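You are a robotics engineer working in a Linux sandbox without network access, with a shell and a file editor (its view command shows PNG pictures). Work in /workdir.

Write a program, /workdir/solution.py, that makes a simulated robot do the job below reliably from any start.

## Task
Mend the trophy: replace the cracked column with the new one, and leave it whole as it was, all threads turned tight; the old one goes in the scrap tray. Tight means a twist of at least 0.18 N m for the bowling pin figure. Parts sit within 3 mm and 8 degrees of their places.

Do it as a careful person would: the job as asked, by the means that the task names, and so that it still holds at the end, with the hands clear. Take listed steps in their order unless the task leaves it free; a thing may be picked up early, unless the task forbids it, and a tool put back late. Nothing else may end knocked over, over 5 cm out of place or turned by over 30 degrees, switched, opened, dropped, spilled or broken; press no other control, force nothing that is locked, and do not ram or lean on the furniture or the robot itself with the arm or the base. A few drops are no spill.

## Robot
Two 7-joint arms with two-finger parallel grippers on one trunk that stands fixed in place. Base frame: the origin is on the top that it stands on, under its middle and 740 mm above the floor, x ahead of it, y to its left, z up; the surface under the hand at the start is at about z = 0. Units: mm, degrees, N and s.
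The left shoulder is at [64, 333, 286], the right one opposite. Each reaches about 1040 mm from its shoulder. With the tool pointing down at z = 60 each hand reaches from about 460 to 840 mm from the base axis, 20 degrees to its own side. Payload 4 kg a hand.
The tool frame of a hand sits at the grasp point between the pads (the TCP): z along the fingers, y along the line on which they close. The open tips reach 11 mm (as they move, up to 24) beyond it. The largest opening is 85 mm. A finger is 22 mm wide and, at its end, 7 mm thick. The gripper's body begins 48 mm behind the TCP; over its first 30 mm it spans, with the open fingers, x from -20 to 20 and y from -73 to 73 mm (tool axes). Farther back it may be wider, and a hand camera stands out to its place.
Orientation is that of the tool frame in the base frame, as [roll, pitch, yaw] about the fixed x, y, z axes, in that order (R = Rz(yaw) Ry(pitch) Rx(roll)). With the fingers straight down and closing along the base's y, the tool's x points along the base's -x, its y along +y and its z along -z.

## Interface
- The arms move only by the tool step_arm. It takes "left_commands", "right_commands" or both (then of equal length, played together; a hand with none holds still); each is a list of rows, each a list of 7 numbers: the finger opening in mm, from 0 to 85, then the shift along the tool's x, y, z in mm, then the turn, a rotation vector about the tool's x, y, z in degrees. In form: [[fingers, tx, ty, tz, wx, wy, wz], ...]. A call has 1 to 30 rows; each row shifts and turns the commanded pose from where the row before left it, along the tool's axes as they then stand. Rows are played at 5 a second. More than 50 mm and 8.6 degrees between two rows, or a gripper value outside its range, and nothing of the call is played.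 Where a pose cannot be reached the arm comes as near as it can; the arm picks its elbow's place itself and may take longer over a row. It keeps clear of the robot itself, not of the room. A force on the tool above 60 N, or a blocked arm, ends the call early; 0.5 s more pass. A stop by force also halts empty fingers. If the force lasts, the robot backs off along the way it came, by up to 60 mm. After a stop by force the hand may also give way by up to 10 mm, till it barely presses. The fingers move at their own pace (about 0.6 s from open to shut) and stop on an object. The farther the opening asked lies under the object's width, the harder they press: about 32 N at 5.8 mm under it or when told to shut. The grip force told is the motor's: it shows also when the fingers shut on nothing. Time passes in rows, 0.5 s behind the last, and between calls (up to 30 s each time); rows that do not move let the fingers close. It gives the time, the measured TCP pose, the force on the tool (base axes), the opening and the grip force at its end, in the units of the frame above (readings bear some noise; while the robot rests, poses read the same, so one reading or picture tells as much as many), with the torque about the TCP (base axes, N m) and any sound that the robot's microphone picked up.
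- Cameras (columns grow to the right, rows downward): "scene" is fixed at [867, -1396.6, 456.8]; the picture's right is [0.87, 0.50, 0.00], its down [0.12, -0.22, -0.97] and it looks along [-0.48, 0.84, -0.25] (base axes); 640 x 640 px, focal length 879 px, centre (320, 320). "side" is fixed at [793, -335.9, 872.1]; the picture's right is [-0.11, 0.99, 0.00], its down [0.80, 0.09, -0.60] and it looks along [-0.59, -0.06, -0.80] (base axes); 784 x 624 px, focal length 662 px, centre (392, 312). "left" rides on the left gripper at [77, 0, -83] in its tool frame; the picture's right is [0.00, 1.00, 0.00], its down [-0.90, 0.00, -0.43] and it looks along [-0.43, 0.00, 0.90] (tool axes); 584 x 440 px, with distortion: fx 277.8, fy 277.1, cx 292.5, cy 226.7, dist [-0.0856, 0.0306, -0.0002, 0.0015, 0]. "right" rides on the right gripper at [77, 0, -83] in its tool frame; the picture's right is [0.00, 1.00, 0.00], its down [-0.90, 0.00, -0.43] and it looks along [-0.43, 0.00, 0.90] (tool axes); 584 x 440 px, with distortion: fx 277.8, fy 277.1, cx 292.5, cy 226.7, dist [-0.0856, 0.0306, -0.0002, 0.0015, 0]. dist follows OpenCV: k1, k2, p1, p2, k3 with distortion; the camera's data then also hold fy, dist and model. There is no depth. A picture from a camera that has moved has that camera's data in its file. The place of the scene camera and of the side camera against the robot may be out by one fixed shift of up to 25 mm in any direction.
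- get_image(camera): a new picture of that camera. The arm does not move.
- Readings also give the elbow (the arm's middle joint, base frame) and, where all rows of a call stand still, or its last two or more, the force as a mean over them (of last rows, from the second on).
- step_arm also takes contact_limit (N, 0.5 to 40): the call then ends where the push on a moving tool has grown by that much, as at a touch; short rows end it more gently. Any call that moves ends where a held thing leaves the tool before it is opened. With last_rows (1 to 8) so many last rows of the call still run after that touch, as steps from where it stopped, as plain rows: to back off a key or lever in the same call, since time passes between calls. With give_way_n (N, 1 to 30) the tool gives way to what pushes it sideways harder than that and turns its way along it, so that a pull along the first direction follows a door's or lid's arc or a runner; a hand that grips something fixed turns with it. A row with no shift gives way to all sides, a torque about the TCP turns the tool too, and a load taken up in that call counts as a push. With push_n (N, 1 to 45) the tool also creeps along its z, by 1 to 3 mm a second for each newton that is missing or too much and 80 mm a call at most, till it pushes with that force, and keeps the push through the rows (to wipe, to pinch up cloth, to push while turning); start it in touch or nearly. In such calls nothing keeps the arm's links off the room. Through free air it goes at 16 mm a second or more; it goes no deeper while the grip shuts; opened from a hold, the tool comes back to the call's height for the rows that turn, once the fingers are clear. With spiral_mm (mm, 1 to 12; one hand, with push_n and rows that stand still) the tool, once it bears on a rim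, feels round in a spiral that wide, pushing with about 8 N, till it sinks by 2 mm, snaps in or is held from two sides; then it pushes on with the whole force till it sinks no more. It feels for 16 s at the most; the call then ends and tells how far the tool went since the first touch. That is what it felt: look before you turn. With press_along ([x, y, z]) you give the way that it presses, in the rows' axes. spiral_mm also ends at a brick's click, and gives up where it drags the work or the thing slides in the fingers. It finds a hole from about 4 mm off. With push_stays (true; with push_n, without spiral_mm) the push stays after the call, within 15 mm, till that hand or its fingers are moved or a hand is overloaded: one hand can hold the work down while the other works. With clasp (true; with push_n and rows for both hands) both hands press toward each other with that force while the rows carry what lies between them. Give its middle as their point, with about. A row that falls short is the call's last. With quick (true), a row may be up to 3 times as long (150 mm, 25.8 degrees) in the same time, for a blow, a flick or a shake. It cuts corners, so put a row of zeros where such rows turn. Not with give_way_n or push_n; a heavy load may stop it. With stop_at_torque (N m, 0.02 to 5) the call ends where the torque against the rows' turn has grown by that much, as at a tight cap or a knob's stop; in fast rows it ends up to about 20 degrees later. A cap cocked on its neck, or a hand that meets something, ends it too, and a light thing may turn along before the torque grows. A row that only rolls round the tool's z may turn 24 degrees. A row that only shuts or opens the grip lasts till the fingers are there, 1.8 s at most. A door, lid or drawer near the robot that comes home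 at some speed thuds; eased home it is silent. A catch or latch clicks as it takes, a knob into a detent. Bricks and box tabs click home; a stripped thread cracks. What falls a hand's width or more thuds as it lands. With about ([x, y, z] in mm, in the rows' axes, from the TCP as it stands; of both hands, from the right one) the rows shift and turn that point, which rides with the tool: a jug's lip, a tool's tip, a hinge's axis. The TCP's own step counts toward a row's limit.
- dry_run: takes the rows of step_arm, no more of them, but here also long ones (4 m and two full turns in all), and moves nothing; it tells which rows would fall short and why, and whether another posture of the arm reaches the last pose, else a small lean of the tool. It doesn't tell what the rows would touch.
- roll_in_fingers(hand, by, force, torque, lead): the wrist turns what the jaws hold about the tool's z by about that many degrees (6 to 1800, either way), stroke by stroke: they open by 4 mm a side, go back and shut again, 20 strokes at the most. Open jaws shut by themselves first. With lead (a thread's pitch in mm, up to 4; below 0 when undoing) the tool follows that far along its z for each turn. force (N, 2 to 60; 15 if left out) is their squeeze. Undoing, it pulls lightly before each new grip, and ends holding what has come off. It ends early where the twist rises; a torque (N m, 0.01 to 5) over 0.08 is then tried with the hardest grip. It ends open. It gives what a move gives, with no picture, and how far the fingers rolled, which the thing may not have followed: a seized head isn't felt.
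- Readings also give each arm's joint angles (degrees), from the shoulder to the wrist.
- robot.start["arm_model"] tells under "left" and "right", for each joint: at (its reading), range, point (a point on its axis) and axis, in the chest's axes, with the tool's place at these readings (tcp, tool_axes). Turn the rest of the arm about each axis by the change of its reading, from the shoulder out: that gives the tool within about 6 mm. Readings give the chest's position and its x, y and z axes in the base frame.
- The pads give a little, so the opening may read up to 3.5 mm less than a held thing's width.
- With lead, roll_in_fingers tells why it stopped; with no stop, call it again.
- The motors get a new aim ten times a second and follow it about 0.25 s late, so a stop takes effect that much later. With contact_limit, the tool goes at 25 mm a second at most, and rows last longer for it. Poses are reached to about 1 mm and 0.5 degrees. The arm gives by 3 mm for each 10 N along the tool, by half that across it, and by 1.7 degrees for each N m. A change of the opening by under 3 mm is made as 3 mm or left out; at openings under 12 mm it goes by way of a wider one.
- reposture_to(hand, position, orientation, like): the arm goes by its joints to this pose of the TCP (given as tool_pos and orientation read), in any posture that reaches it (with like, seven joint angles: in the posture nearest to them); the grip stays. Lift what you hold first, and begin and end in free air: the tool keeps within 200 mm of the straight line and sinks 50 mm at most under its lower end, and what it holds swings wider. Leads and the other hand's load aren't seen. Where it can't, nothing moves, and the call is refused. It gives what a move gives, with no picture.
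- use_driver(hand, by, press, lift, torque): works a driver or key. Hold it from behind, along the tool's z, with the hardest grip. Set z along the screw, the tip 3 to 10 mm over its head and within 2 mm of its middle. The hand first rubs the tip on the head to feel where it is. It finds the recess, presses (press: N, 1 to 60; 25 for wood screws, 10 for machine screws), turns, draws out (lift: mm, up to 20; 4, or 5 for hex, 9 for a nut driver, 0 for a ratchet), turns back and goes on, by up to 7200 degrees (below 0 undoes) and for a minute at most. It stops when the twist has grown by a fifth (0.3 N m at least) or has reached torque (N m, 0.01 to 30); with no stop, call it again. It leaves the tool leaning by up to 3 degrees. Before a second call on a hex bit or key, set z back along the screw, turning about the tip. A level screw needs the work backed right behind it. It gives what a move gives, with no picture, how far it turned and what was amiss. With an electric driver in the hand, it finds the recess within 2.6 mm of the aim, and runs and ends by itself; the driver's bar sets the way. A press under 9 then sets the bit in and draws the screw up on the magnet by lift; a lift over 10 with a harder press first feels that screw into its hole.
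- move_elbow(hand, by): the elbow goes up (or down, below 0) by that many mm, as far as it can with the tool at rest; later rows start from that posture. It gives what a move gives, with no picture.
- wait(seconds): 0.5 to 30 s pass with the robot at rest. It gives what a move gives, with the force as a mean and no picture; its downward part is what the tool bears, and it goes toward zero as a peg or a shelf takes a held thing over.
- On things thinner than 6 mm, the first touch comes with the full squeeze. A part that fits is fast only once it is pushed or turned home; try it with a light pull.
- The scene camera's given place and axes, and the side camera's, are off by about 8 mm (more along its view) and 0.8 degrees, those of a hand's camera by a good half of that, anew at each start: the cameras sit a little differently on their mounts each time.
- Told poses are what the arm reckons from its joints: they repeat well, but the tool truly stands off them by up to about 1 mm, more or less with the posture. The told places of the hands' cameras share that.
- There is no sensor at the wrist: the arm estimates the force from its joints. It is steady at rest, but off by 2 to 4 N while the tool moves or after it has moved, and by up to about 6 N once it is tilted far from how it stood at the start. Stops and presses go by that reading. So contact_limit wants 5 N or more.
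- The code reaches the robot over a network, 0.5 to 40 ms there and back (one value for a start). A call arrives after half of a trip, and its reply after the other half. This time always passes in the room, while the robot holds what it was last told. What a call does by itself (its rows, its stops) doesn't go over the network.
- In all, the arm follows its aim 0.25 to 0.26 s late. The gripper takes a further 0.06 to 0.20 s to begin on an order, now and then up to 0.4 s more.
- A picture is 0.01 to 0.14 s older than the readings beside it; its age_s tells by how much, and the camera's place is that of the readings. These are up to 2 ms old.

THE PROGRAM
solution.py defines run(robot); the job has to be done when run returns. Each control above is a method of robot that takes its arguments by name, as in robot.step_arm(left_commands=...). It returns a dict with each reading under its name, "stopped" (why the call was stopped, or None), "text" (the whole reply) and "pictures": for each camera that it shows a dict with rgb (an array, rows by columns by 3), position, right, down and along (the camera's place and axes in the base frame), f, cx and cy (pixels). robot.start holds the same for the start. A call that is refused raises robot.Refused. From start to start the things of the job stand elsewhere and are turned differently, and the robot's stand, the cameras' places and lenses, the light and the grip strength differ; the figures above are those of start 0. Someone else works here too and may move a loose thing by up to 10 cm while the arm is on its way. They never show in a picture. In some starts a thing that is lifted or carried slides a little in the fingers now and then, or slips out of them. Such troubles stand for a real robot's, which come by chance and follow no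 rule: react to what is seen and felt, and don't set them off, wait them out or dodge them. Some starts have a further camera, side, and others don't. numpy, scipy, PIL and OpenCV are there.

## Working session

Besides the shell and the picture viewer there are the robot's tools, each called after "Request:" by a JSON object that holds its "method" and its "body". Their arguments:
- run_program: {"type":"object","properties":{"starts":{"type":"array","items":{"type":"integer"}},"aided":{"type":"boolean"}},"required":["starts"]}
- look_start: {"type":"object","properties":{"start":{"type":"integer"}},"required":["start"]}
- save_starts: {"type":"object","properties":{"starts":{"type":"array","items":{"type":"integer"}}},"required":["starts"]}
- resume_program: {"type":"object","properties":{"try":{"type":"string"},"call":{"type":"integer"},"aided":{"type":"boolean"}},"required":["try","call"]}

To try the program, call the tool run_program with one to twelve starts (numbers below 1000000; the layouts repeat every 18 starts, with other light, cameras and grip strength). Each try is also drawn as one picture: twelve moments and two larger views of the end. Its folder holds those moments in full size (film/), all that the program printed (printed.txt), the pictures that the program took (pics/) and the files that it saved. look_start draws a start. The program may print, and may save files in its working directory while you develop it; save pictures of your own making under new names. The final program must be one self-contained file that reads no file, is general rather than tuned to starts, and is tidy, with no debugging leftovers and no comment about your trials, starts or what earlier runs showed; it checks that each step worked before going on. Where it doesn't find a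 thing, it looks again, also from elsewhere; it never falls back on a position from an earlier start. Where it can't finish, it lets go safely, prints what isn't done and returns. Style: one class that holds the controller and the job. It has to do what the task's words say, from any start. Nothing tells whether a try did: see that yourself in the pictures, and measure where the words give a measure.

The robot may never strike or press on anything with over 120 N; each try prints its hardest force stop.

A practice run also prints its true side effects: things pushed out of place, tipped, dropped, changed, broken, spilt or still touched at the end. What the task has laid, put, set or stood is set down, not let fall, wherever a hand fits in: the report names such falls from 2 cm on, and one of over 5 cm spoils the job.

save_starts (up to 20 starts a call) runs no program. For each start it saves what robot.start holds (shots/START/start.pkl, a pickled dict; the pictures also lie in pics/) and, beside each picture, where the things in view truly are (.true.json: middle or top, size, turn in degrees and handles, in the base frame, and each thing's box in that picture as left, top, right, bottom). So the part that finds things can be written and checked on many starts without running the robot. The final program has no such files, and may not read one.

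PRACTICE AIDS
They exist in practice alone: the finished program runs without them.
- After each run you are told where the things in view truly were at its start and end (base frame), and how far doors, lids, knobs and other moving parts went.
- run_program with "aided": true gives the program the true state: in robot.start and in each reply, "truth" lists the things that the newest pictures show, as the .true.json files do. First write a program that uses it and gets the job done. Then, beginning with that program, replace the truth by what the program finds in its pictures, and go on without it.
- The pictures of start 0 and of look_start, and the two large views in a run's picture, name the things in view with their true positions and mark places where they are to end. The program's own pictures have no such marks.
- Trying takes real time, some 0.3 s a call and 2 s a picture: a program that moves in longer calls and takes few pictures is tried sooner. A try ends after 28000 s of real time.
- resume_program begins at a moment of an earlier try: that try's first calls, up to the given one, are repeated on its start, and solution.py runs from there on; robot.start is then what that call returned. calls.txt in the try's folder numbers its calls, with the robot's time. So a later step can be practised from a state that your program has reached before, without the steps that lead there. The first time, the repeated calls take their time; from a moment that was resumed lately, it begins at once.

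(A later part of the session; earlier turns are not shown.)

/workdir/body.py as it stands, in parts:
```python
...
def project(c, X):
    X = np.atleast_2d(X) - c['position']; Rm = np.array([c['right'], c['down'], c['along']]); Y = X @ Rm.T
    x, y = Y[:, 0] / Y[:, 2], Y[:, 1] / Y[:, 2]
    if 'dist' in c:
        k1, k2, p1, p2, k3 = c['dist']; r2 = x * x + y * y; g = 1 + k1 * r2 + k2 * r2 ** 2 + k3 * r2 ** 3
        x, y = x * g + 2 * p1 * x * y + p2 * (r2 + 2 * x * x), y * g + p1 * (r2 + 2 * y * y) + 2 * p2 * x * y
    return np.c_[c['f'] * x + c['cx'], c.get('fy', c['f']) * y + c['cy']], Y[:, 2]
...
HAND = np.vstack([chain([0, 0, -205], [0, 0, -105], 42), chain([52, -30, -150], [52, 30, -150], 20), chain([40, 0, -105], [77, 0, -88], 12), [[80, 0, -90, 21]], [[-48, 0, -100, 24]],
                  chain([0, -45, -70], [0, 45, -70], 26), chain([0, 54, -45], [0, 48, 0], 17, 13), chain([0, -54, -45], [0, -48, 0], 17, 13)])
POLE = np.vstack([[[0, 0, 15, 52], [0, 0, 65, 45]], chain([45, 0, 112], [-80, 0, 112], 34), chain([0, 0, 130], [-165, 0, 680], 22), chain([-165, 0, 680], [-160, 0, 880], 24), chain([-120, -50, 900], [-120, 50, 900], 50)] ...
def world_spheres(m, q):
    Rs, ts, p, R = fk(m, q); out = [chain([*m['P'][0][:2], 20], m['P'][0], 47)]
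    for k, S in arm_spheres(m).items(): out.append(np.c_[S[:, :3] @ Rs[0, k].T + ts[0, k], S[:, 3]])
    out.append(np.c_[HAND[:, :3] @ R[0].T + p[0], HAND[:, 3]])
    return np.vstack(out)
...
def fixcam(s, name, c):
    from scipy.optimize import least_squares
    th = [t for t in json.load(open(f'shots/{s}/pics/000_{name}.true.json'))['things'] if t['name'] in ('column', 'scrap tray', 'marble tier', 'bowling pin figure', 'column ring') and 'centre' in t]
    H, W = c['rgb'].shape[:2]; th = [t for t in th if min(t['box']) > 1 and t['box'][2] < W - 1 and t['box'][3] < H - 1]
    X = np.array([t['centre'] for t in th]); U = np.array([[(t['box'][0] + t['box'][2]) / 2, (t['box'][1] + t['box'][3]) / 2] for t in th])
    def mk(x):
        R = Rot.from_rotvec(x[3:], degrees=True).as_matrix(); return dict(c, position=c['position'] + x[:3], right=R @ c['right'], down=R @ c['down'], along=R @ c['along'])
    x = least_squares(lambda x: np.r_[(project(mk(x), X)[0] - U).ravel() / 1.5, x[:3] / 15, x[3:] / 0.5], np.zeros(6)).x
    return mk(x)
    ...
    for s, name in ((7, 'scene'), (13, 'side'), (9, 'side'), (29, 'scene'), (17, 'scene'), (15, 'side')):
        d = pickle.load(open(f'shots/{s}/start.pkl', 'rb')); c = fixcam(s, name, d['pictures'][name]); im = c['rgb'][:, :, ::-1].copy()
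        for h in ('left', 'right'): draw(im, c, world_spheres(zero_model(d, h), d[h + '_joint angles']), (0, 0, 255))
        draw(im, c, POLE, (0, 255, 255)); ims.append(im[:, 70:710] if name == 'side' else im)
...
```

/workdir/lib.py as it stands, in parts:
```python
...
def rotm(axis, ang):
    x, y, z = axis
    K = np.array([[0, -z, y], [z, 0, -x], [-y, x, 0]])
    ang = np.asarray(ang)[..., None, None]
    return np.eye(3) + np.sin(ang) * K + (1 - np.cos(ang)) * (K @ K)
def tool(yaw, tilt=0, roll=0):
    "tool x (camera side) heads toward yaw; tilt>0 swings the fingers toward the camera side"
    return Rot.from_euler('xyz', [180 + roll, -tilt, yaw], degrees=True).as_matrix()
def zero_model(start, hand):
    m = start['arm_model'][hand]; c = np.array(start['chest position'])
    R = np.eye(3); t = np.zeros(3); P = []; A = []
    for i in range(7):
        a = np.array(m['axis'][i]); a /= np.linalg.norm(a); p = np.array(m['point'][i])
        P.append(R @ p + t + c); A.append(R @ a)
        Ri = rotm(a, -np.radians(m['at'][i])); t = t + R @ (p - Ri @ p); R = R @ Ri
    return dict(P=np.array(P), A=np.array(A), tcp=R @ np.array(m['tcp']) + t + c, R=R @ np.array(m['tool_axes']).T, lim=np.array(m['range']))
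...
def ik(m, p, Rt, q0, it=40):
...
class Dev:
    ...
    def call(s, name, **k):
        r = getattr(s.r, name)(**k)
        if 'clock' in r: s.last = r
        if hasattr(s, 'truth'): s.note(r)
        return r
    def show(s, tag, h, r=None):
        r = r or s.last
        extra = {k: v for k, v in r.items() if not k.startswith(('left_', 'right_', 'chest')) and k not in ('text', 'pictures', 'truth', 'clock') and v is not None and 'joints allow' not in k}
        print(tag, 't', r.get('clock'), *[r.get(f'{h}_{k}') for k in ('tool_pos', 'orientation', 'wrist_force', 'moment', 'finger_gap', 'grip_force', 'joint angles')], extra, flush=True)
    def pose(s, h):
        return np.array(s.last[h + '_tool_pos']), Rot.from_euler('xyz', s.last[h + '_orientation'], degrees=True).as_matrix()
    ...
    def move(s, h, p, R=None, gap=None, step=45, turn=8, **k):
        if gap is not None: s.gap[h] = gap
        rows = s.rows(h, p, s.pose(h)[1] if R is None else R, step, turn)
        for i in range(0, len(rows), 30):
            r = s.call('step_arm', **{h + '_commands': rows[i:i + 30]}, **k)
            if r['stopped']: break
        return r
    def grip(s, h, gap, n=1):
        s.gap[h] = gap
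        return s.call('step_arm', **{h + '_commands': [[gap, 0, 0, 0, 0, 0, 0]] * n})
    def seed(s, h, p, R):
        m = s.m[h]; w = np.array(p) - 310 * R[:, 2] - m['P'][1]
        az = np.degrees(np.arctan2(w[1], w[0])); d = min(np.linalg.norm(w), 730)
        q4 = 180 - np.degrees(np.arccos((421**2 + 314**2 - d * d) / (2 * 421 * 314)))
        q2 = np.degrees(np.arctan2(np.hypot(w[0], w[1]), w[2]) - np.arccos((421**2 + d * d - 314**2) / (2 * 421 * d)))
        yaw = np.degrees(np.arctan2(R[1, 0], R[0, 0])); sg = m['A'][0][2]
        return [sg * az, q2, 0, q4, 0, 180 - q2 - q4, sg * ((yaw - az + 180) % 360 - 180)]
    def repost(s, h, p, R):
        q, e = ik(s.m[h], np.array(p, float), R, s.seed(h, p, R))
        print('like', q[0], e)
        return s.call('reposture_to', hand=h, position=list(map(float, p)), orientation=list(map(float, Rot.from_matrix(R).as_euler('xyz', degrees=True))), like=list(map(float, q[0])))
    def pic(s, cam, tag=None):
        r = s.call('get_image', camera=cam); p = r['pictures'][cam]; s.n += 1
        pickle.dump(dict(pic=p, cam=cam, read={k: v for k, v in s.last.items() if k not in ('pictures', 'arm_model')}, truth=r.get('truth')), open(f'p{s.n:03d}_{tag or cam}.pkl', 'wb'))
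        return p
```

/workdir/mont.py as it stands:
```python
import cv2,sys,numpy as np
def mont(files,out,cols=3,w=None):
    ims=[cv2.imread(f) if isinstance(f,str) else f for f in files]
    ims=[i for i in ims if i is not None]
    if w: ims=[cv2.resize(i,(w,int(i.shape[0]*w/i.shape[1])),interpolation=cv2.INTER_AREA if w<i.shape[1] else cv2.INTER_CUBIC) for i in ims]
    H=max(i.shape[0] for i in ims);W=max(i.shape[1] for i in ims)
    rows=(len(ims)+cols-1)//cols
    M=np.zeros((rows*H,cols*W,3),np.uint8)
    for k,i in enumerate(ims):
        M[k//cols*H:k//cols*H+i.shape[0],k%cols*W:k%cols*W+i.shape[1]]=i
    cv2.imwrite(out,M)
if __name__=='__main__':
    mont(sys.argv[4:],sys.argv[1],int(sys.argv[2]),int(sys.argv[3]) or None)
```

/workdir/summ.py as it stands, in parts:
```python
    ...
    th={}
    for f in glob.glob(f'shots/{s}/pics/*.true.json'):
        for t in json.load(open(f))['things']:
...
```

View /workdir/v/a.png

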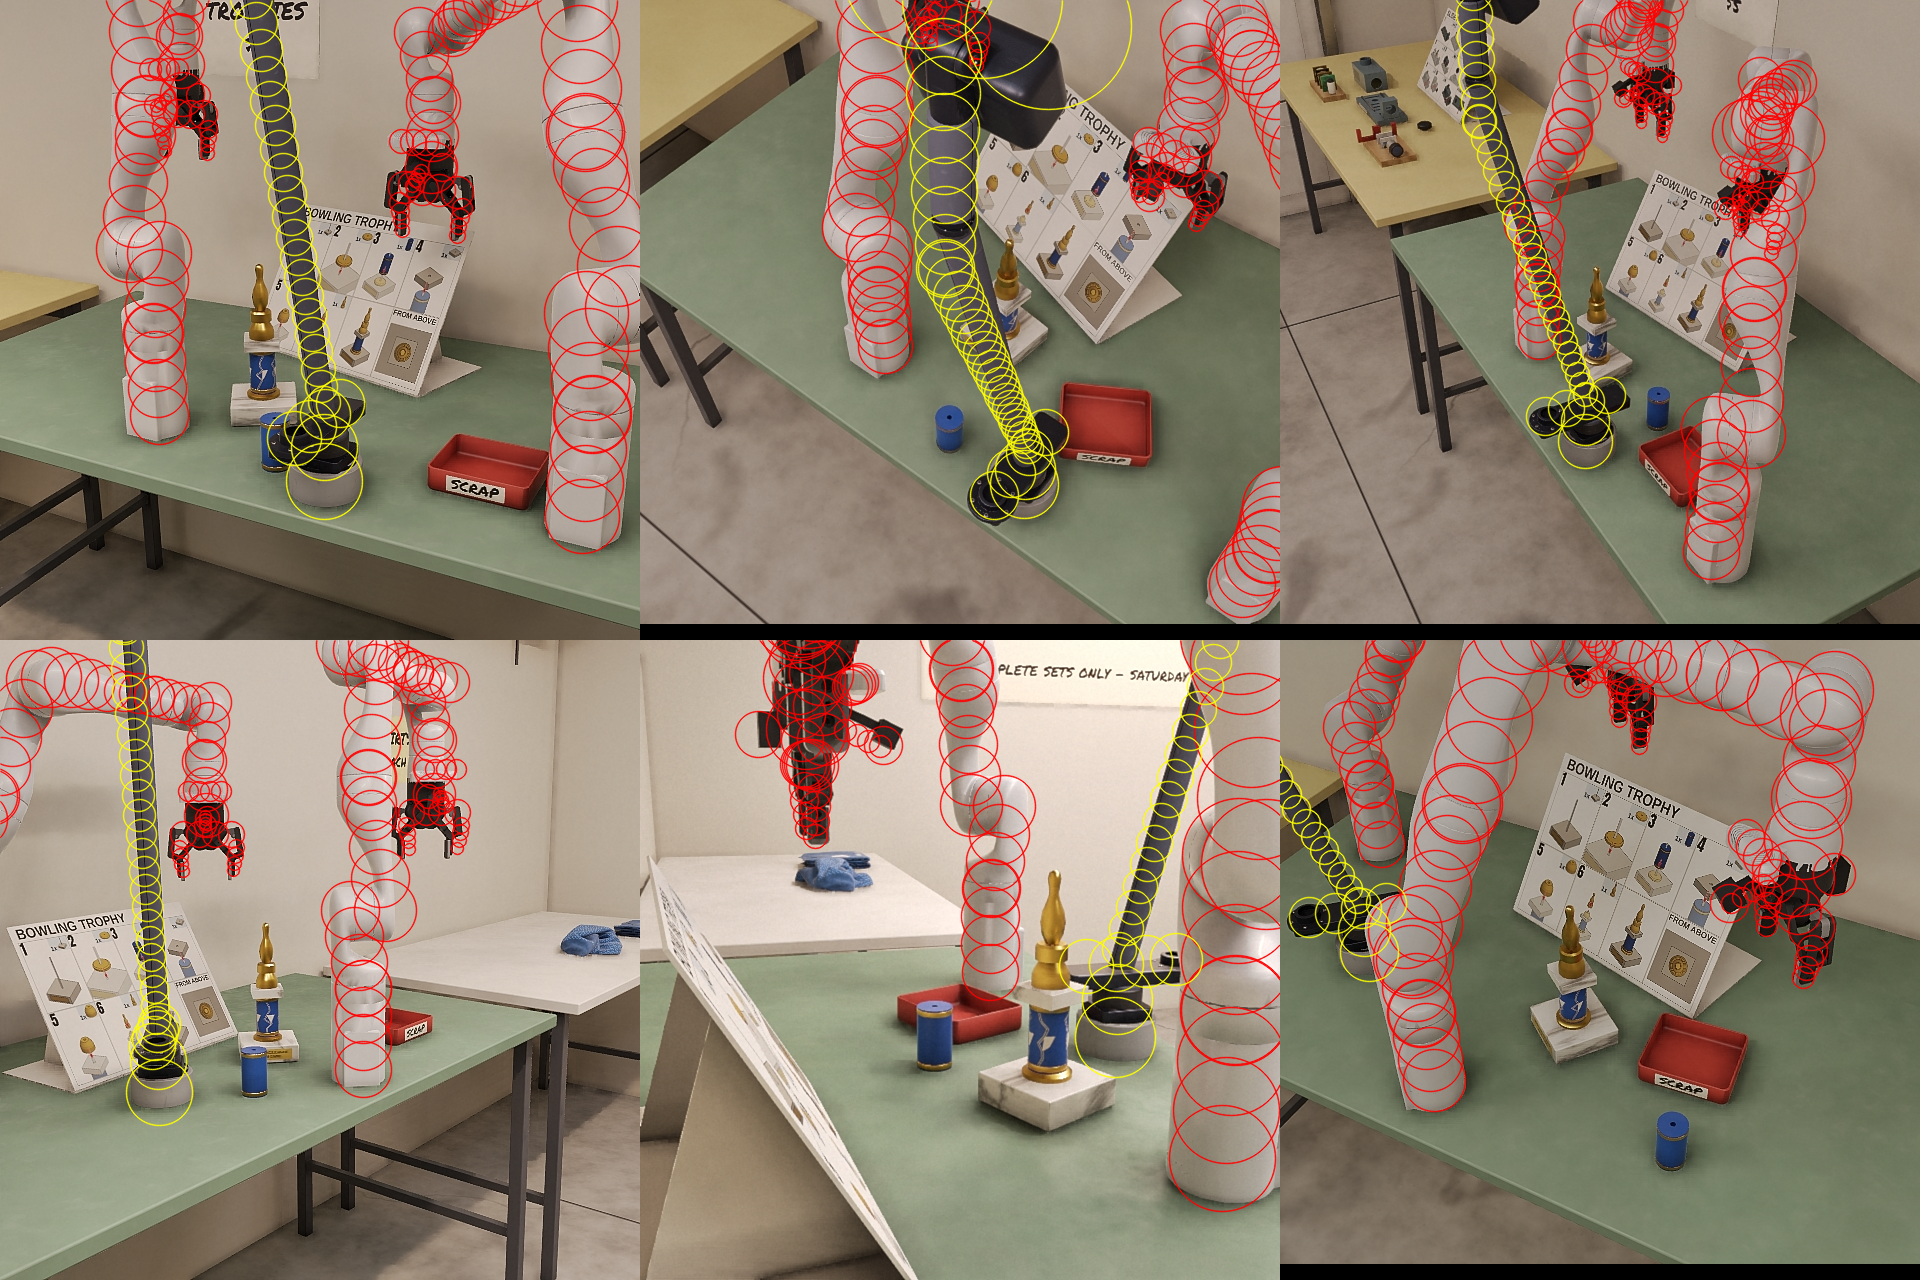

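```bash
cd /workdir; cat > solution.py <<'E'
import sys, re; sys.path.insert(0, '/workdir')
from lib import *
def run(robot):
    d = Dev(robot); out = []
    def probe(h, a, R, b, gap, tag):
        d.gap[h] = gap
        p0, R0 = d.pose(h)
        mid = [a[0], a[1], max(p0[2], a[2])]
        rows = d.rows(h, mid, R, 4000, 45) + d.rows(h, a, R, 4000, 45, (np.array(mid, float), R))
        n0 = len(rows); n = 20
        rows += d.rows(h, b, R, np.linalg.norm(np.subtract(a, b)) / n + 1e-6, 45, (np.array(a, float), R))
        r = robot.dry_run(**{h + '_commands': rows})
        m = re.search(r'\(row (\d+): (.*?); short by ([\d.]+) mm and ([\d.]+)', r['text'])
        if not m: print(tag, r['text']); return
        k = int(m[1]) - n0; L = np.linalg.norm(np.subtract(b, a)); p = np.array(a) + np.subtract(b, a) / L * (L * k / n - float(m[3]))
        print(tag, gap, k, p, m[2], m[3], m[4])
        out.append(dict(h=h, p=p, R=R, gap=gap, k=k, why=m[2], tag=tag, q={x: d.last[x + '_joint angles'] for x in d.gap}))
    d.repost('right', [380, -330, 380], tool(0)); d.show('r', 'right')
    for z in (212, 300):
        for yaw in (0, 45, 90, -90, 125, -125):
            for gap in (36, 85) if abs(yaw) == 90 else (36,):
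                probe('right', [300, -330, z], tool(yaw), [120, -330, z], gap, f'own z{z} yaw{yaw}')
    for z in (30, 130):
        for yaw, tilt in ((0, 0), (0, -20), (0, -35), (90, 20), (-90, 20), (90, -20), (120, 25)):
            probe('right', [300, -330, z], tool(yaw, tilt), [110, -330, z], 60, f'own z{z} yaw{yaw} t{tilt}')
    d.move('right', [200, -600, 450], tool(-60)); d.show('r', 'right')
    d.repost('left', [330, 60, 380], tool(-45)); d.show('l', 'left')
    for z in (85, 212):
        for yaw in (-170, -135, -90, -45, 0, 30):
            probe('left', [200, -150, z], tool(yaw), [60, -330, z], 50, f'other z{z} yaw{yaw}')
    for yaw in (-170, -135, -90, -45, 0):
        probe('left', [220, 0, 85], tool(yaw), [20, 0, 85], 50, f'plate yaw{yaw}')
    for yaw in (-170, -135, -90, -45, 0):
        probe('left', [30, 130, 85], tool(yaw, -15), [0, 0, 85], 50, f'pole yaw{yaw}')
    pickle.dump(out, open('probe.pkl', 'wb'))
E
cat > t_top.py <<'E'
from body import *
from mont import mont
ims=[]
for s in (0,2,4,6,7,9,12,13,14,15,16,17):
    d = pickle.load(open(f'shots/{s}/start.pkl', 'rb'))
    gx,gy=np.meshgrid(np.arange(1000,-800,-4.),np.arange(1000,-1100,-4.),indexing='ij');X=np.c_[gx.ravel(),gy.ravel(),0*gx.ravel()]
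    out=np.zeros(gx.shape+(3,),np.uint8);done=np.zeros(gx.shape,bool)
    for name in ('left','right','side','scene'):
        c=d['pictures'][name]; c=fixcam(s,name,c) if name[0]=='s' else c
        uv,z=project(c,X); Y=(X-c['position']); ok=(z>0)&(z/np.linalg.norm(Y,axis=1)>0.6); uv[~ok]=-9
        im=cv2.remap(c['rgb'][:,:,::-1].copy(),uv[:,0].reshape(gx.shape).astype('f4'),uv[:,1].reshape(gx.shape).astype('f4'),cv2.INTER_LINEAR)
        g=(im[...,1]>im[...,2]*1.04+2)&(im[...,1]>im[...,0]+2)
        put=(~done)&(g|(out.sum(2)==0)); out[put]=im[put]; done|=g
    P=lambda x,y:(int((1000-y)/4),int((1000-x)/4))
    for x,y in ((60,330),(60,-330),(0,0)): cv2.circle(out,P(x,y),12,(0,0,255),2)
    for f in glob.glob(f'shots/{s}/pics/*.true.json'):
        for t in json.load(open(f))['things']:
            if t['name'] in ('trophy leaflet','trophy base','scrap tray','column') and 'centre' in t:
                R=rotm([0,0,1],np.radians(t['yaw']))[:2,:2]; c=np.array([[1,1],[1,-1],[-1,-1],[-1,1]])*t['size'][:2]/2@R.T+t['centre'][:2]
                cv2.polylines(out,[np.array([P(*a) for a in c])],True,(0,255,255),1)
    cv2.putText(out,str(s),(5,30),0,1,(255,255,255),2); ims.append(out)
mont(ims,'v/a.png',4,480)
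E
python3 t_top.py
```

```text
Traceback (most recent call last):
  File "/workdir/t_top.py", line 9, in <module>
    c=d['pictures'][name]; c=fixcam(s,name,c) if name[0]=='s' else c
                             ~~~~~~^^^^^^^^^^
  File "/workdir/body.py", line 39, in fixcam
    H, W = c['rgb'].shape[:2]; th = [t for t in th if min(t['box']) > 1 and t['box'][2] < W - 1 and t['box'][3] < H - 1]
                                                          ~^^^^^^^
KeyError: 'box'
```

Request:
{"method": "run_program", "body": {"starts": [6], "aided": true}}

```text
start 6: the program ran to its end; ended at 19 s after 55 calls; force stops 0; side effects: none; picture: runs/008_start6/film.png
truly, at the start (base frame, mm): trophy base middle [194.0, -59.0, 86.0], turned 175.0 degrees; column ring middle [194.0, -59.0, 38.0], turned 175.0 degrees; column middle [155.0, -179.0, 38.0], turned 67.0 degrees; marble tier middle [194.0, -59.0, 125.0], turned 175.0 degrees; trophy riser middle [194.0, -59.0, 147.0], turned 175.0 degrees; bowling pin figure middle [194.0, -59.0, 207.0], turned 175.0 degrees; cracked column middle [194.0, -59.0, 79.0], turned 175.0 degrees; scrap tray top [130.0, 190.0, 4.0], turned 90.0 degrees
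truly, at the end (base frame, mm): trophy base middle [194.0, -59.0, 86.0], turned 175.0 degrees; column ring middle [194.0, -59.0, 38.0], turned 175.0 degrees; column middle [155.0, -179.0, 38.0], turned 67.0 degrees; marble tier middle [194.0, -59.0, 125.0], turned 175.0 degrees; trophy riser middle [194.0, -59.0, 147.0], turned 175.0 degrees; bowling pin figure middle [194.0, -59.0, 207.0], turned 175.0 degrees; cracked column middle [194.0, -59.0, 79.0], turned 175.0 degrees; scrap tray top [130.0, 190.0, 4.0], turned 90.0 degrees; scrap tray middle [130.0, 190.0, 18.0], turned 90.0 degrees
221.5 -330.   130. ] joint 4 at its end (1 is at the shoulder) 7.0 0.0
own z130 yaw90 t-20 60 8 [ 229. -330.  130.] joint 4 at its end (1 is at the shoulder) 5.0 0.0
own z130 yaw120 t25 60 14 [ 174. -330.  130.] joint 4 at its end (1 is at the shoulder) 7.0 0.0
r t 10.2 [197.3, -599.5, 450.7] [-179.5, 0.0, -60.3] [0.0, -0.6, -0.6] [-0.03, 0.01, 0.05] 60.4 0.1 [-15.4, -3.1, 45.6, 82.4, 1.7, 99.8, 0.9] {}
like [45.02  9.28  0.26 82.85 -0.05 87.88  0.23] [0.]
l t 18.0 [329.9, 59.9, 380.2] [-179.8, 0.0, -45.0] [1.7, -1.8, -0.6] [0.3, 0.25, 0.03] 85.1 0.0 [41.9, 9.4, -3.7, 82.8, 0.8, 87.9, -0.6] {}
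other z85 yaw-170 50 8 [ 146.46 -218.84   85.  ] the arm would meet the other arm 4.0 0.0
other z85 yaw-135 50 7 [ 153.46 -209.84   85.  ] the arm would meet the robot's body 4.0 0.0
other z85 yaw-90 50 8 [ 146.46 -218.84   85.  ] the arm would meet the other arm 4.0 0.0
other z85 yaw-45 50 9 [ 140.68 -226.26   85.  ] the arm would meet the robot's body 6.0 0.0
other z85 yaw0 50 11 [ 129.14 -241.11   85.  ] the arm would meet the other arm 10.0 0.0
other z85 yaw30 50 11 [ 129.14 -241.11   85.  ] the arm would meet the other arm 10.0 0.0
other z212 yaw-170 50 11 [ 131.6  -237.95  212.  ] the arm would meet the other arm 14.0 0.0
other z212 yaw-135 50 7 [ 158.98 -202.74  212.  ] the arm would meet the other arm 13.0 0.0
other z212 yaw-90 50 11 [ 129.75 -240.32  212.  ] the arm would meet the other arm 11.0 0.0
other z212 yaw-45 50 9 [ 144.37 -221.53  212.  ] the arm would meet the other arm 12.0 0.0
other z212 yaw0 50 11 [ 129.75 -240.32  212.  ] the arm would meet the other arm 11.0 0.0
other z212 yaw30 50 10 [ 136.14 -232.11  212.  ] the arm would meet the other arm 10.0 0.0
plate yaw-170 50 13 [94.  0. 85.] the arm would meet the robot's body 4.0 0.0
plate yaw-135 50 16 [65.  0. 85.] the arm would meet the robot's body 5.0 0.0
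plate yaw-90 50 14 [91.  0. 85.] the arm would meet the robot's body 11.0 0.0
plate yaw-45 50 16 [65.  0. 85.] the arm would meet the robot's body 5.0 0.0
plate yaw0 50 17 [56.  0. 85.] the arm would meet the robot's body 6.0 0.0
pole yaw-170 50 8 [20.02 86.77 85.  ] the arm would meet the robot's body 9.0 0.0
pole yaw-135 50 2 [ 28.35 122.85  85.  ] the arm would meet the robot's body 6.0 0.0
pole yaw-90 50 2 [ 27.67 119.92  85.  ] the arm would meet the robot's body 3.0 0.0
pole yaw-45 50 7 [20.85 90.35 85.  ] the arm would meet the robot's body 6.0 0.0
pole yaw0 50 0 [ 34.5  149.49  85.  ] joint 4 at its end (1 is at the shoulder) 20.0 0.0
```

View /workdir/v/a.png

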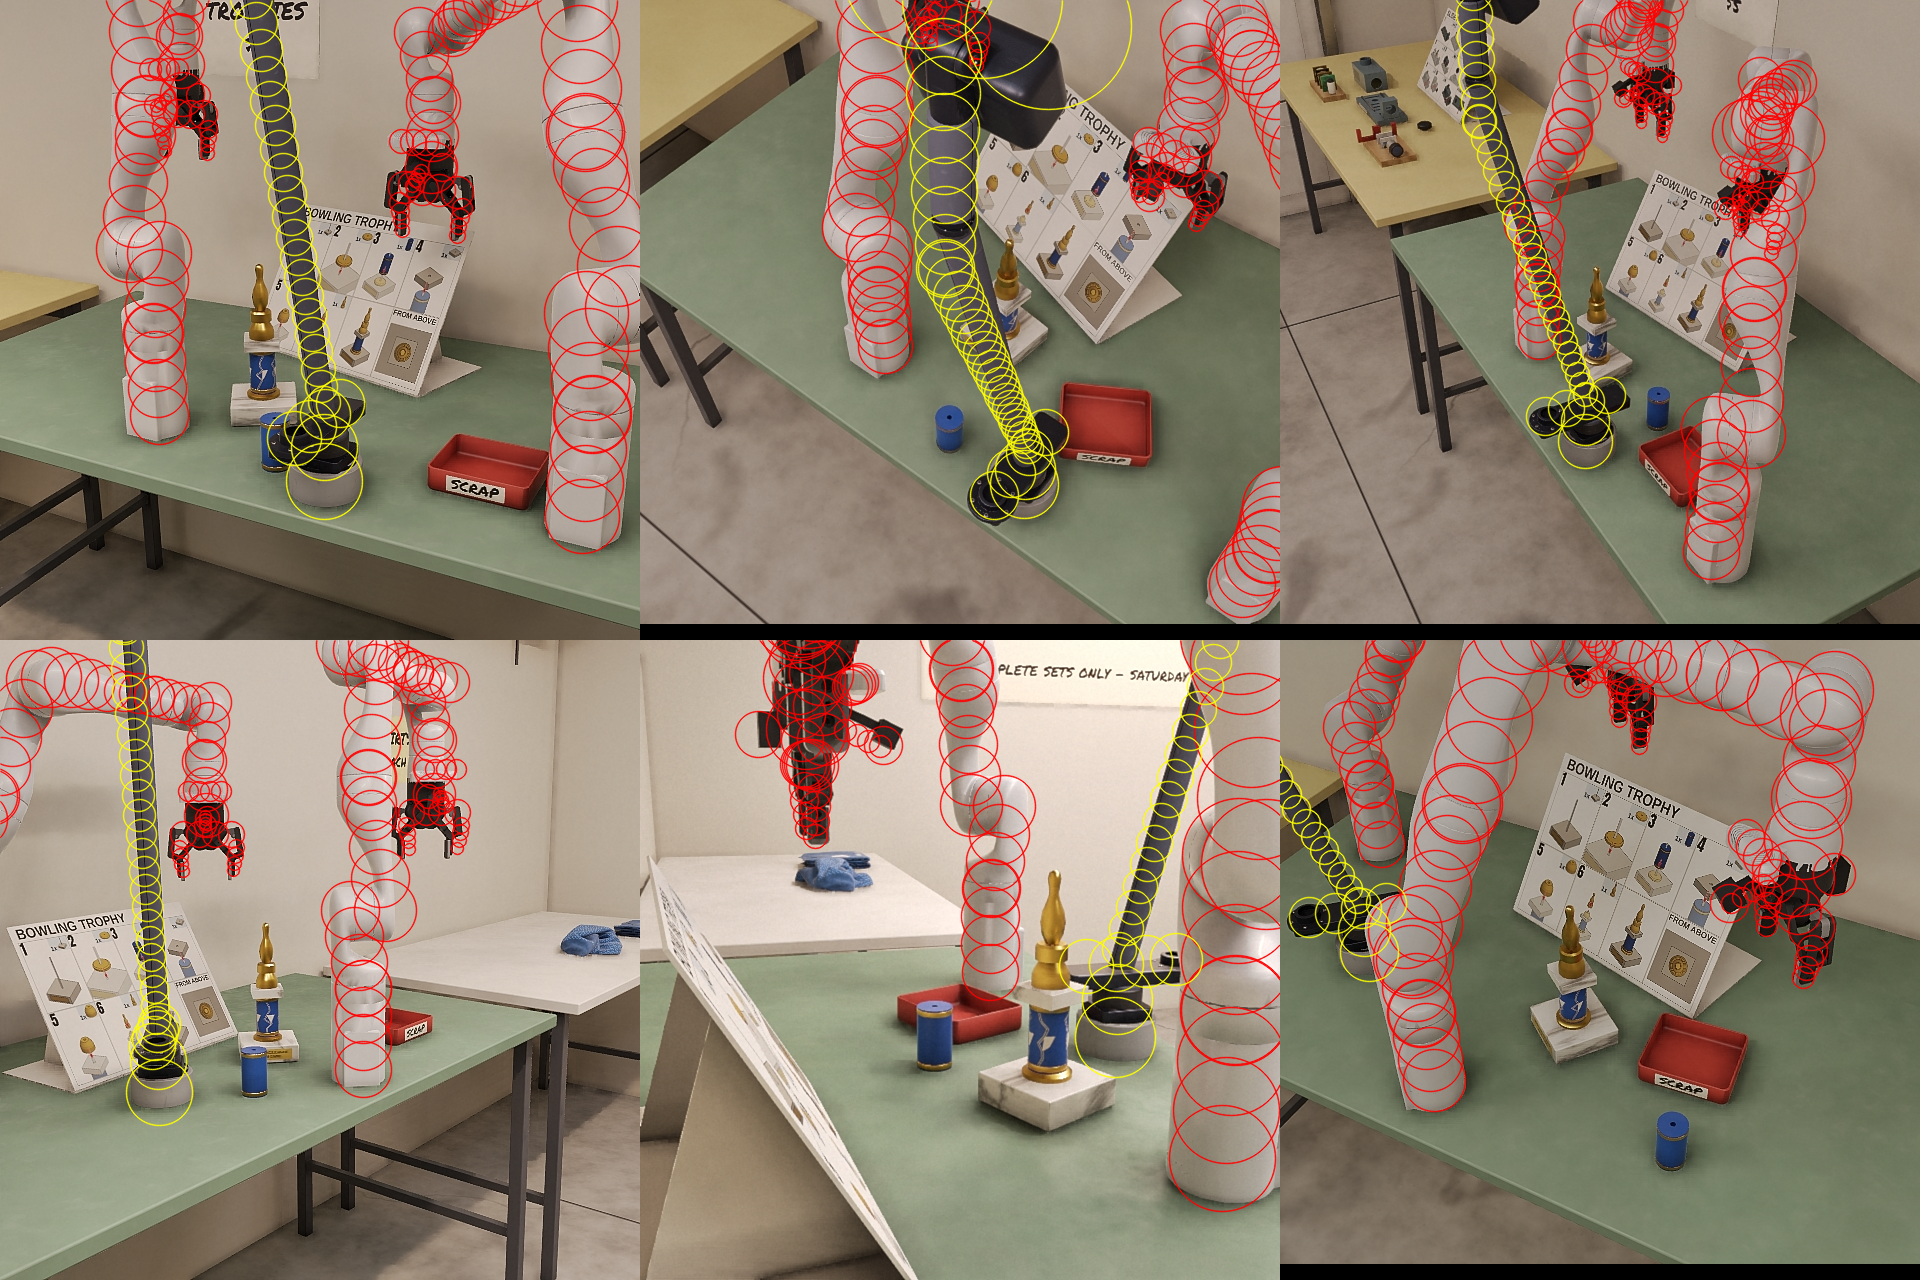

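```bash
cd /workdir; sed -i "s/and 'centre' in t\]/and 'centre' in t and 'box' in t]/" body.py; python3 t_top.py; cat > t_probe.py <<'E'
from body import *
d0 = pickle.load(open('shots/6/start.pkl', 'rb')); M={h:zero_model(d0,h) for h in ('left','right')}
class S(Dev):
    def __init__(s): s.m=M
def dist(A,B):
    D=np.linalg.norm(A[:,None,:3]-B[None,:,:3],axis=2)-A[:,3,None]-B[:,3]; i,j=np.unravel_index(D.argmin(),D.shape); return D.min(),i,j
for o in pickle.load(open('runs/008_start6/probe.pkl','rb')):
    h=o['h'];q,e=ik(M[h],o['p'],o['R'],S().seed(h,o['p'],o['R']))
    W=world_spheres(M[h],q[0]); H=W[-len(HAND):]; oth='left' if h=='right' else 'right'
    obs=np.vstack([W[:12],world_spheres(M[oth],o['q'][oth]),POLE])
    c,i,j=dist(H,obs); print(o['tag'],o['gap'],o['p'].round(),o['why'][-14:],'q4',q[0,3].round(),'clr',c.round(),HAND[i].round(),obs[j].round())
E
python3 t_probe.py
```

```text
own z212 yaw0 36 [ 168. -330.  212.] e robot's body q4 142.0 clr -3.0 [ -48.    0. -100.   24.] [  59. -309.  286.   48.]
own z212 yaw45 36 [ 168. -330.  212.] e robot's body q4 142.0 clr 3.0 [ -48.    0. -100.   24.] [  62. -365.  286.   50.]
own z212 yaw90 36 [ 191. -330.  212.] e robot's body q4 140.0 clr 15.0 [  0. -45. -70.  26.] [  59. -309.  286.   48.]
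own z212 yaw90 85 [ 191. -330.  212.] e robot's body q4 140.0 clr 15.0 [  0. -45. -70.  26.] [  59. -309.  286.   48.]
own z212 yaw-90 36 [ 188. -330.  212.] e robot's body q4 140.0 clr 12.0 [  0.  45. -70.  26.] [  59. -309.  286.   48.]
own z212 yaw-90 85 [ 188. -330.  212.] e robot's body q4 140.0 clr 12.0 [  0.  45. -70.  26.] [  59. -309.  286.   48.]
own z212 yaw125 36 [ 174. -330.  212.] e robot's body q4 142.0 clr 0.0 [  0. -45. -70.  26.] [  61. -365.  286.   50.]
own z212 yaw-125 36 [ 177. -330.  212.] e robot's body q4 141.0 clr 7.0 [ 80.   0. -90.  21.] [  61. -365.  286.   50.]
own z300 yaw45 36 [ 153. -330.  300.] e robot's body q4 128.0 clr 2.0 [  0. -48.   0.  13.] [  59. -309.  286.   48.]
own z300 yaw90 36 [ 171. -330.  300.] e robot's body q4 127.0 clr 8.0 [  0. -48.   0.  13.] [  59. -309.  286.   48.]
own z300 yaw90 85 [ 171. -330.  300.] e robot's body q4 127.0 clr 8.0 [  0. -48.   0.  13.] [  59. -309.  286.   48.]
own z300 yaw-90 36 [ 168. -330.  300.] e robot's body q4 127.0 clr 5.0 [ 0. 48.  0. 13.] [  59. -309.  286.   48.]
own z300 yaw-90 85 [ 168. -330.  300.] e robot's body q4 127.0 clr 5.0 [ 0. 48.  0. 13.] [  59. -309.  286.   48.]
own z300 yaw125 36 [ 155. -330.  300.] e robot's body q4 128.0 clr -7.0 [  0. -48.   0.  13.] [  62. -365.  286.   50.]
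own z300 yaw-125 36 [ 163. -330.  300.] e robot's body q4 127.0 clr 6.0 [ 0. 48.  0. 13.] [  59. -309.  286.   48.]
own z30 yaw0 t0 60 [ 298. -330.   30.]  the shoulder) q4 145.0 clr 119.0 [ -48.    0. -100.   24.] [  60. -330.  112.   47.]
own z30 yaw0 t-20 60 [ 195. -330.   30.]  the shoulder) q4 145.0 clr 54.0 [ -48.    0. -100.   24.] [  60. -330.  158.   47.]
own z30 yaw0 t-35 60 [ 126. -330.   30.]  the shoulder) q4 145.0 clr 15.0 [ -48.    0. -100.   24.] [  60. -330.  158.   47.]
own z30 yaw90 t20 60 [ 264. -330.   30.]  the shoulder) q4 145.0 clr 98.0 [  0. -54. -45.  17.] [  60. -330.   66.   47.]
own z30 yaw-90 t20 60 [ 273. -330.   30.]  the shoulder) q4 145.0 clr 109.0 [  0.  54. -45.  17.] [  60. -330.   66.   47.]
own z30 yaw90 t-20 60 [ 278. -330.   30.]  the shoulder) q4 145.0 clr 106.0 [  0. -54. -45.  17.] [  60. -330.   66.   47.]
own z30 yaw120 t25 60 [ 204. -330.   30.]  the shoulder) q4 145.0 clr 47.0 [  0. -48.   0.  13.] [  60. -330.   20.   47.]
own z130 yaw0 t0 60 [ 235. -330.  130.]  the shoulder) q4 145.0 clr 72.0 [ -48.    0. -100.   24.] [  60. -316.  243.   47.]
own z130 yaw0 t-20 60 [ 155. -330.  130.]  the shoulder) q4 145.0 clr 16.0 [ -48.    0. -100.   24.] [  60. -316.  243.   47.]
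own z130 yaw0 t-35 60 [ 117. -330.  130.] e robot's body q4 143.0 clr 5.0 [ -48.    0. -100.   24.] [  60. -316.  243.   47.]
own z130 yaw90 t20 60 [ 230. -330.  130.]  the shoulder) q4 145.0 clr 52.0 [  0. -45. -70.  26.] [  64. -325.  200.   47.]
own z130 yaw-90 t20 60 [ 222. -330.  130.]  the shoulder) q4 145.0 clr 54.0 [  52.   30. -150.   20.] [  83. -357.  286.   50.]
own z130 yaw90 t-20 60 [ 229. -330.  130.]  the shoulder) q4 145.0 clr 59.0 [  0. -54. -45.  17.] [  60. -330.  158.   47.]
own z130 yaw120 t25 60 [ 174. -330.  130.]  the shoulder) q4 144.0 clr 19.0 [  0. -48.   0.  13.] [  60. -330.  112.   47.]
other z85 yaw-170 50 [ 146. -219.   85.]  the other arm q4 80.0 clr 3.0 [  52.  -30. -150.   20.] [  64. -317.  243.   47.]
other z85 yaw-135 50 [ 153. -210.   85.] e robot's body q4 82.0 clr 4.0 [ 80.   0. -90.  21.] [  62. -323.  200.   47.]
other z85 yaw-90 50 [ 146. -219.   85.]  the other arm q4 80.0 clr 3.0 [  52.   30. -150.   20.] [  64. -317.  243.   47.]
other z85 yaw-45 50 [ 141. -226.   85.] e robot's body q4 79.0 clr 14.0 [  0.  45. -70.  26.] [  60. -330.  158.   47.]
other z85 yaw0 50 [ 129. -241.   85.]  the other arm q4 75.0 clr 4.0 [   0.    0. -205.   42.] [  65. -310.  286.   48.]
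other z85 yaw30 50 [ 129. -241.   85.]  the other arm q4 75.0 clr -5.0 [ -48.    0. -100.   24.] [  62. -323.  200.   47.]
other z212 yaw-170 50 [ 132. -238.  212.]  the other arm q4 66.0 clr -7.0 [ 80.   0. -90.  21.] [  65. -310.  286.   48.]
other z212 yaw-135 50 [ 159. -203.  212.]  the other arm q4 74.0 clr -4.0 [ 80.   0. -90.  21.] [  65. -310.  286.   48.]
other z212 yaw-90 50 [ 130. -240.  212.]  the other arm q4 65.0 clr -2.0 [ 80.   0. -90.  21.] [  65. -310.  286.   48.]
other z212 yaw-45 50 [ 144. -222.  212.]  the other arm q4 70.0 clr -0.0 [  0.  45. -70.  26.] [  65. -310.  286.   48.]
other z212 yaw0 50 [ 130. -240.  212.]  the other arm q4 65.0 clr -5.0 [  0.  45. -70.  26.] [  65. -310.  286.   48.]
other z212 yaw30 50 [ 136. -232.  212.]  the other arm q4 67.0 clr -5.0 [ -48.    0. -100.   24.] [  65. -310.  286.   48.]
plate yaw-170 50 [94.  0. 85.] e robot's body q4 126.0 clr -10.0 [ 80.   0. -90.  21.] [ -8.   0. 156.  22.]
plate yaw-135 50 [65.  0. 85.] e robot's body q4 126.0 clr -15.0 [  0.  15. -70.  26.] [ 45.   0. 112.  34.]
plate yaw-90 50 [91.  0. 85.] e robot's body q4 126.0 clr -43.0 [  0.  52. -30.  16.] [ 45.   0. 112.  34.]
plate yaw-45 50 [65.  0. 85.] e robot's body q4 126.0 clr -15.0 [  0.  15. -70.  26.] [ 45.   0. 112.  34.]
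plate yaw0 50 [56.  0. 85.] e robot's body q4 126.0 clr -22.0 [ -48.    0. -100.   24.] [-16.   0. 182.  22.]
pole yaw-170 50 [20. 87. 85.] e robot's body q4 135.0 clr -13.0 [  0. -54. -45.  17.] [  3.   0. 112.  34.]
pole yaw-135 50 [ 28. 123.  85.] e robot's body q4 136.0 clr -1.0 [  52.  -30. -150.   20.] [-24.   0. 209.  22.]
pole yaw-90 50 [ 28. 120.  85.] e robot's body q4 133.0 clr -8.0 [ 80.   0. -90.  21.] [ 45.   0. 112.  34.]
pole yaw-45 50 [21. 90. 85.] e robot's body q4 132.0 clr -2.0 [  0.  54. -45.  17.] [  3.   0. 112.  34.]
pole yaw0 50 [ 34. 149.  85.]  the shoulder) q4 145.0 clr 4.0 [  0.  50. -15.  14.] [ 45.   0. 112.  34.]
```

View /workdir/v/a.png

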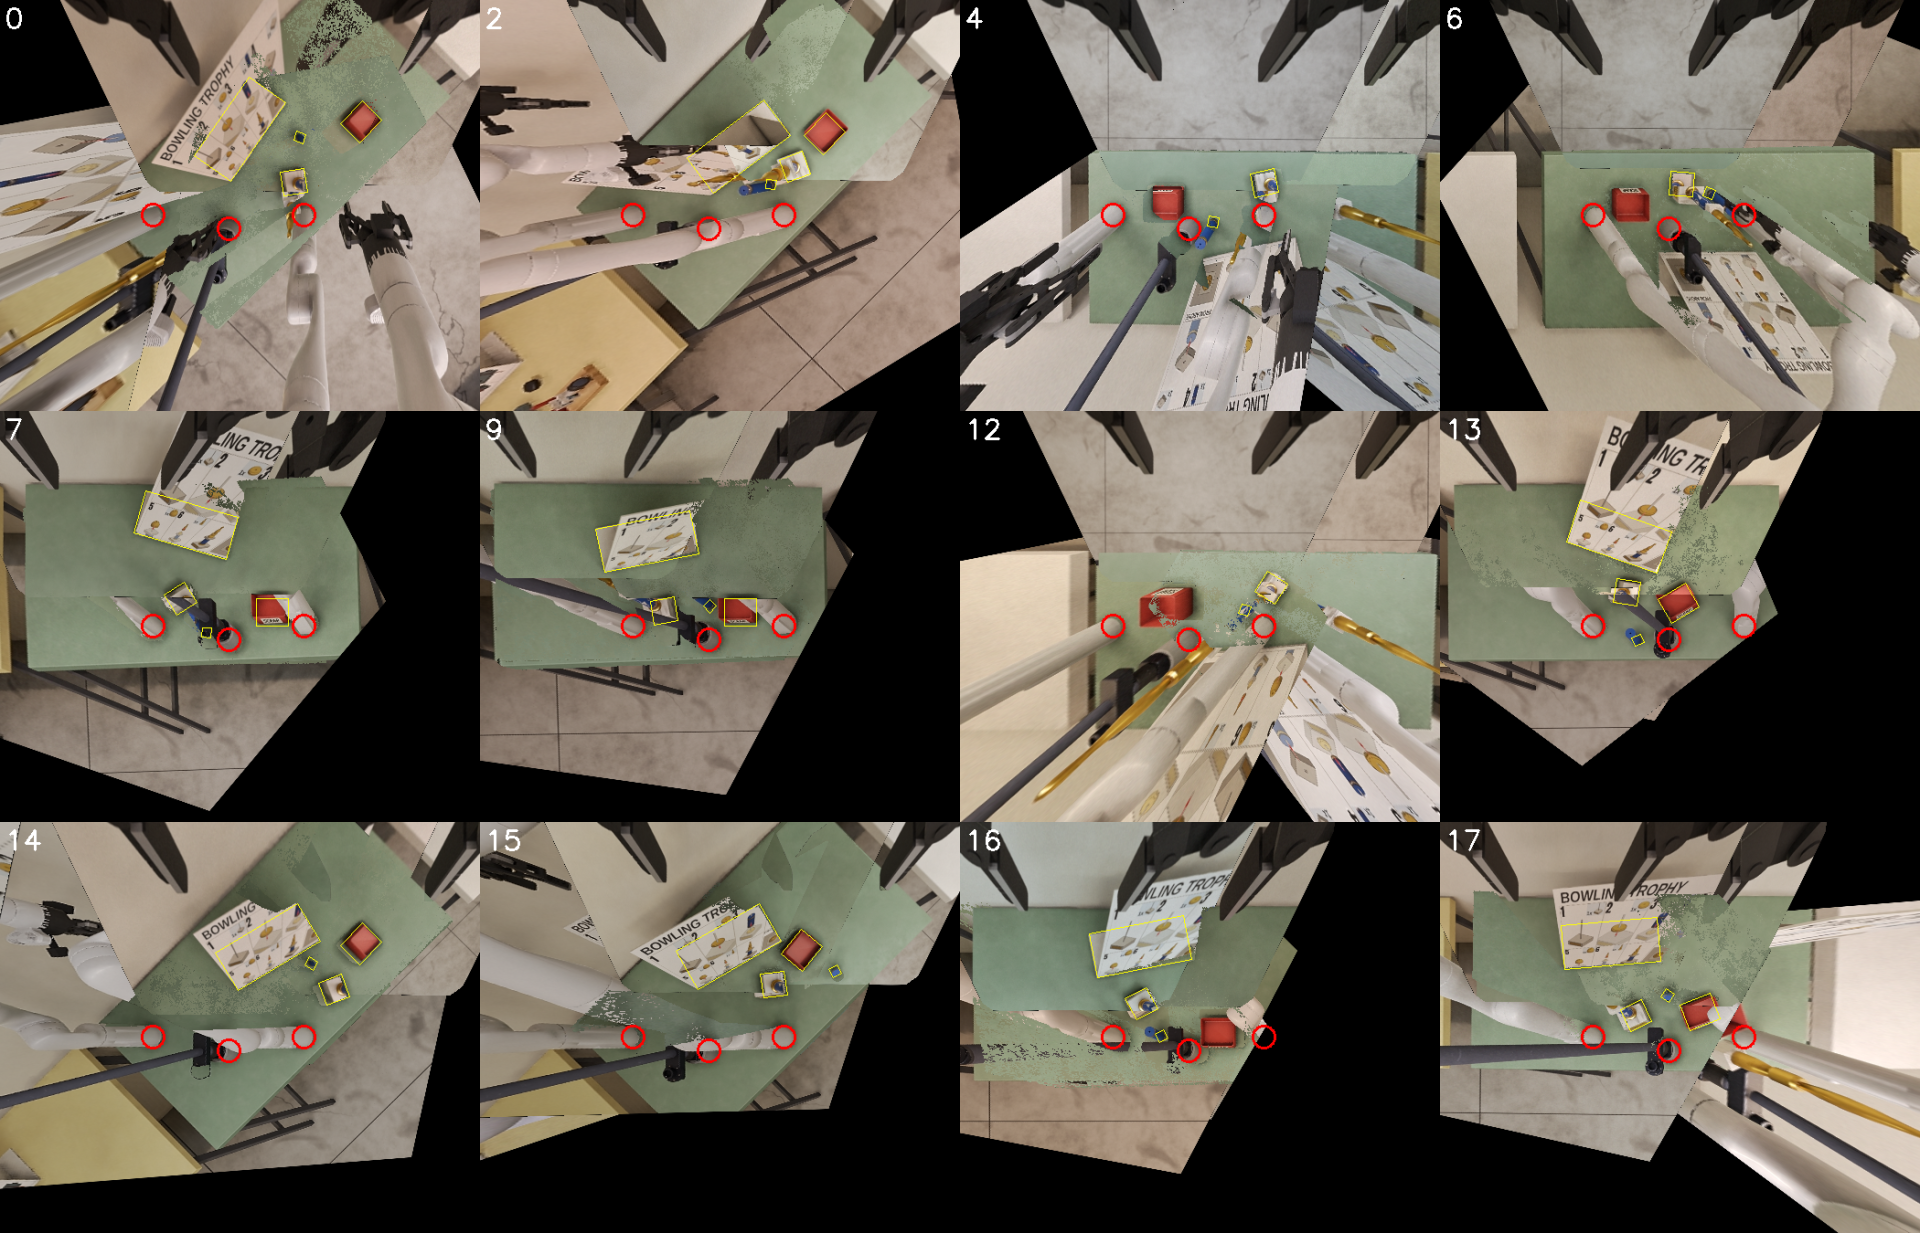

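```bash
cd /workdir
cat > solution.py <<'E'
import sys; sys.path.insert(0, '/workdir')
from lib import *
def run(robot):
    d = Dev(robot); h = 'right'; up = np.array([0, 0, 1.]); T = np.array([194., -61, 0])
    def tr(n): t = d.truth.get(n); return t and (t['centre'], t['yaw'], t['tilt'])
    def turn_to(yaw0, yaw1, p):
        d.move(h, p, tool((yaw0 + yaw1) / 2)); d.move(h, p, tool(yaw1))
    d.gap[h] = 40
    turn_to(-100, 40, T + 220 * up); d.call('move_elbow', hand=h, by=300); d.show('elbow', h)
    spots = {'bowling pin figure': [250, -520, 0], 'trophy riser': [120, -600, 0], 'marble tier': [-10, -600, 0], 'cracked column': [270, -680, 0]}
    for name, z0, zg, w, yaw in (('bowling pin figure', 167, 51, 40, 40), ('trophy riser', 133, 26, 56, 40), ('marble tier', 117, 23.5, 74, 89), ('cracked column', 42, 87, 60, 40)):
        R = tool(yaw); tag = name[-5:].strip()
        if z0 != 167:
            d.move(h, T + 300 * up, R, gap=w); d.move(h, T + 215 * up, R); d.pic(h, tag + '_hover')
        d.move(h, T + (z0 + zg) * up, R, step=10); d.pic(h, tag + '_open'); d.grip(h, 0); d.show(tag + ' grip', h); d.pic(h, tag + '_grip')
        d.move(h, T + (180 + zg) * up, R, step=6); d.show('lift', h); d.pic(h, tag + '_lift'); print(tr(name), tr('trophy base'))
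        ex = R[:, 0]
        for off in (0, 1, -1, 2, -2, 3, -3):
            p = T + ex * off
            d.move(h, p + (177 + zg) * up, R); r = d.move(h, p + (167.5 + zg) * up, R, step=2, contact_limit=5)
            print('  off', off, 'z', round(r[h + '_tool_pos'][2] - zg, 1), (np.array(r[h + '_tool_pos']) - T)[:2], r[h + '_wrist_force'], str(r['stopped'])[:70])
            d.move(h, p + (178 + zg) * up, R, step=5)
        d.pic(h, tag + '_after'); print(tr(name), tr('trophy base'))
        S = np.array(spots[name], float); az = np.degrees(np.arctan2(S[1] + 330, S[0] - 60))
        d.move(h, T + (200 + zg) * up, R); d.move(h, [330, -300, 200 + zg], tool(10)); d.move(h, S + (120 + zg) * up, tool(az)); d.move(h, S + (12 + zg) * up, step=20)
        r = d.move(h, S + (zg - 4) * up, step=2, contact_limit=5); d.show('set', h); d.grip(h, w); d.move(h, S + (60 + zg) * up); d.pic(h, tag + '_table'); print(tr(name))
        e = tool(az)[:, 0]
        d.move(h, S + 150 * up + 0 * e, tool(az), gap=85)
        d.move(h, S + 110 * up + 10 * e, tool(az, -35)); d.move(h, S + (75 if zg > 30 else 45) * up + 10 * e, tool(az, -38), step=15); d.show('close', h); d.pic(h, tag + '_close')
        d.move(h, S + 250 * up, tool(az)); d.move(h, [330, -300, 300], tool(10))
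    d.move(h, T + 260 * up, tool(40)); d.pic(h, 'rod')
    d.move(h, T + 200 * up + [20, 17, 0], tool(40, -35)); d.pic(h, 'rod')
    d.move(h, T + 100 * up + [50, 42, 0], tool(40, -40)); d.pic(h, 'rod')
E
```

```text
(no output)
```

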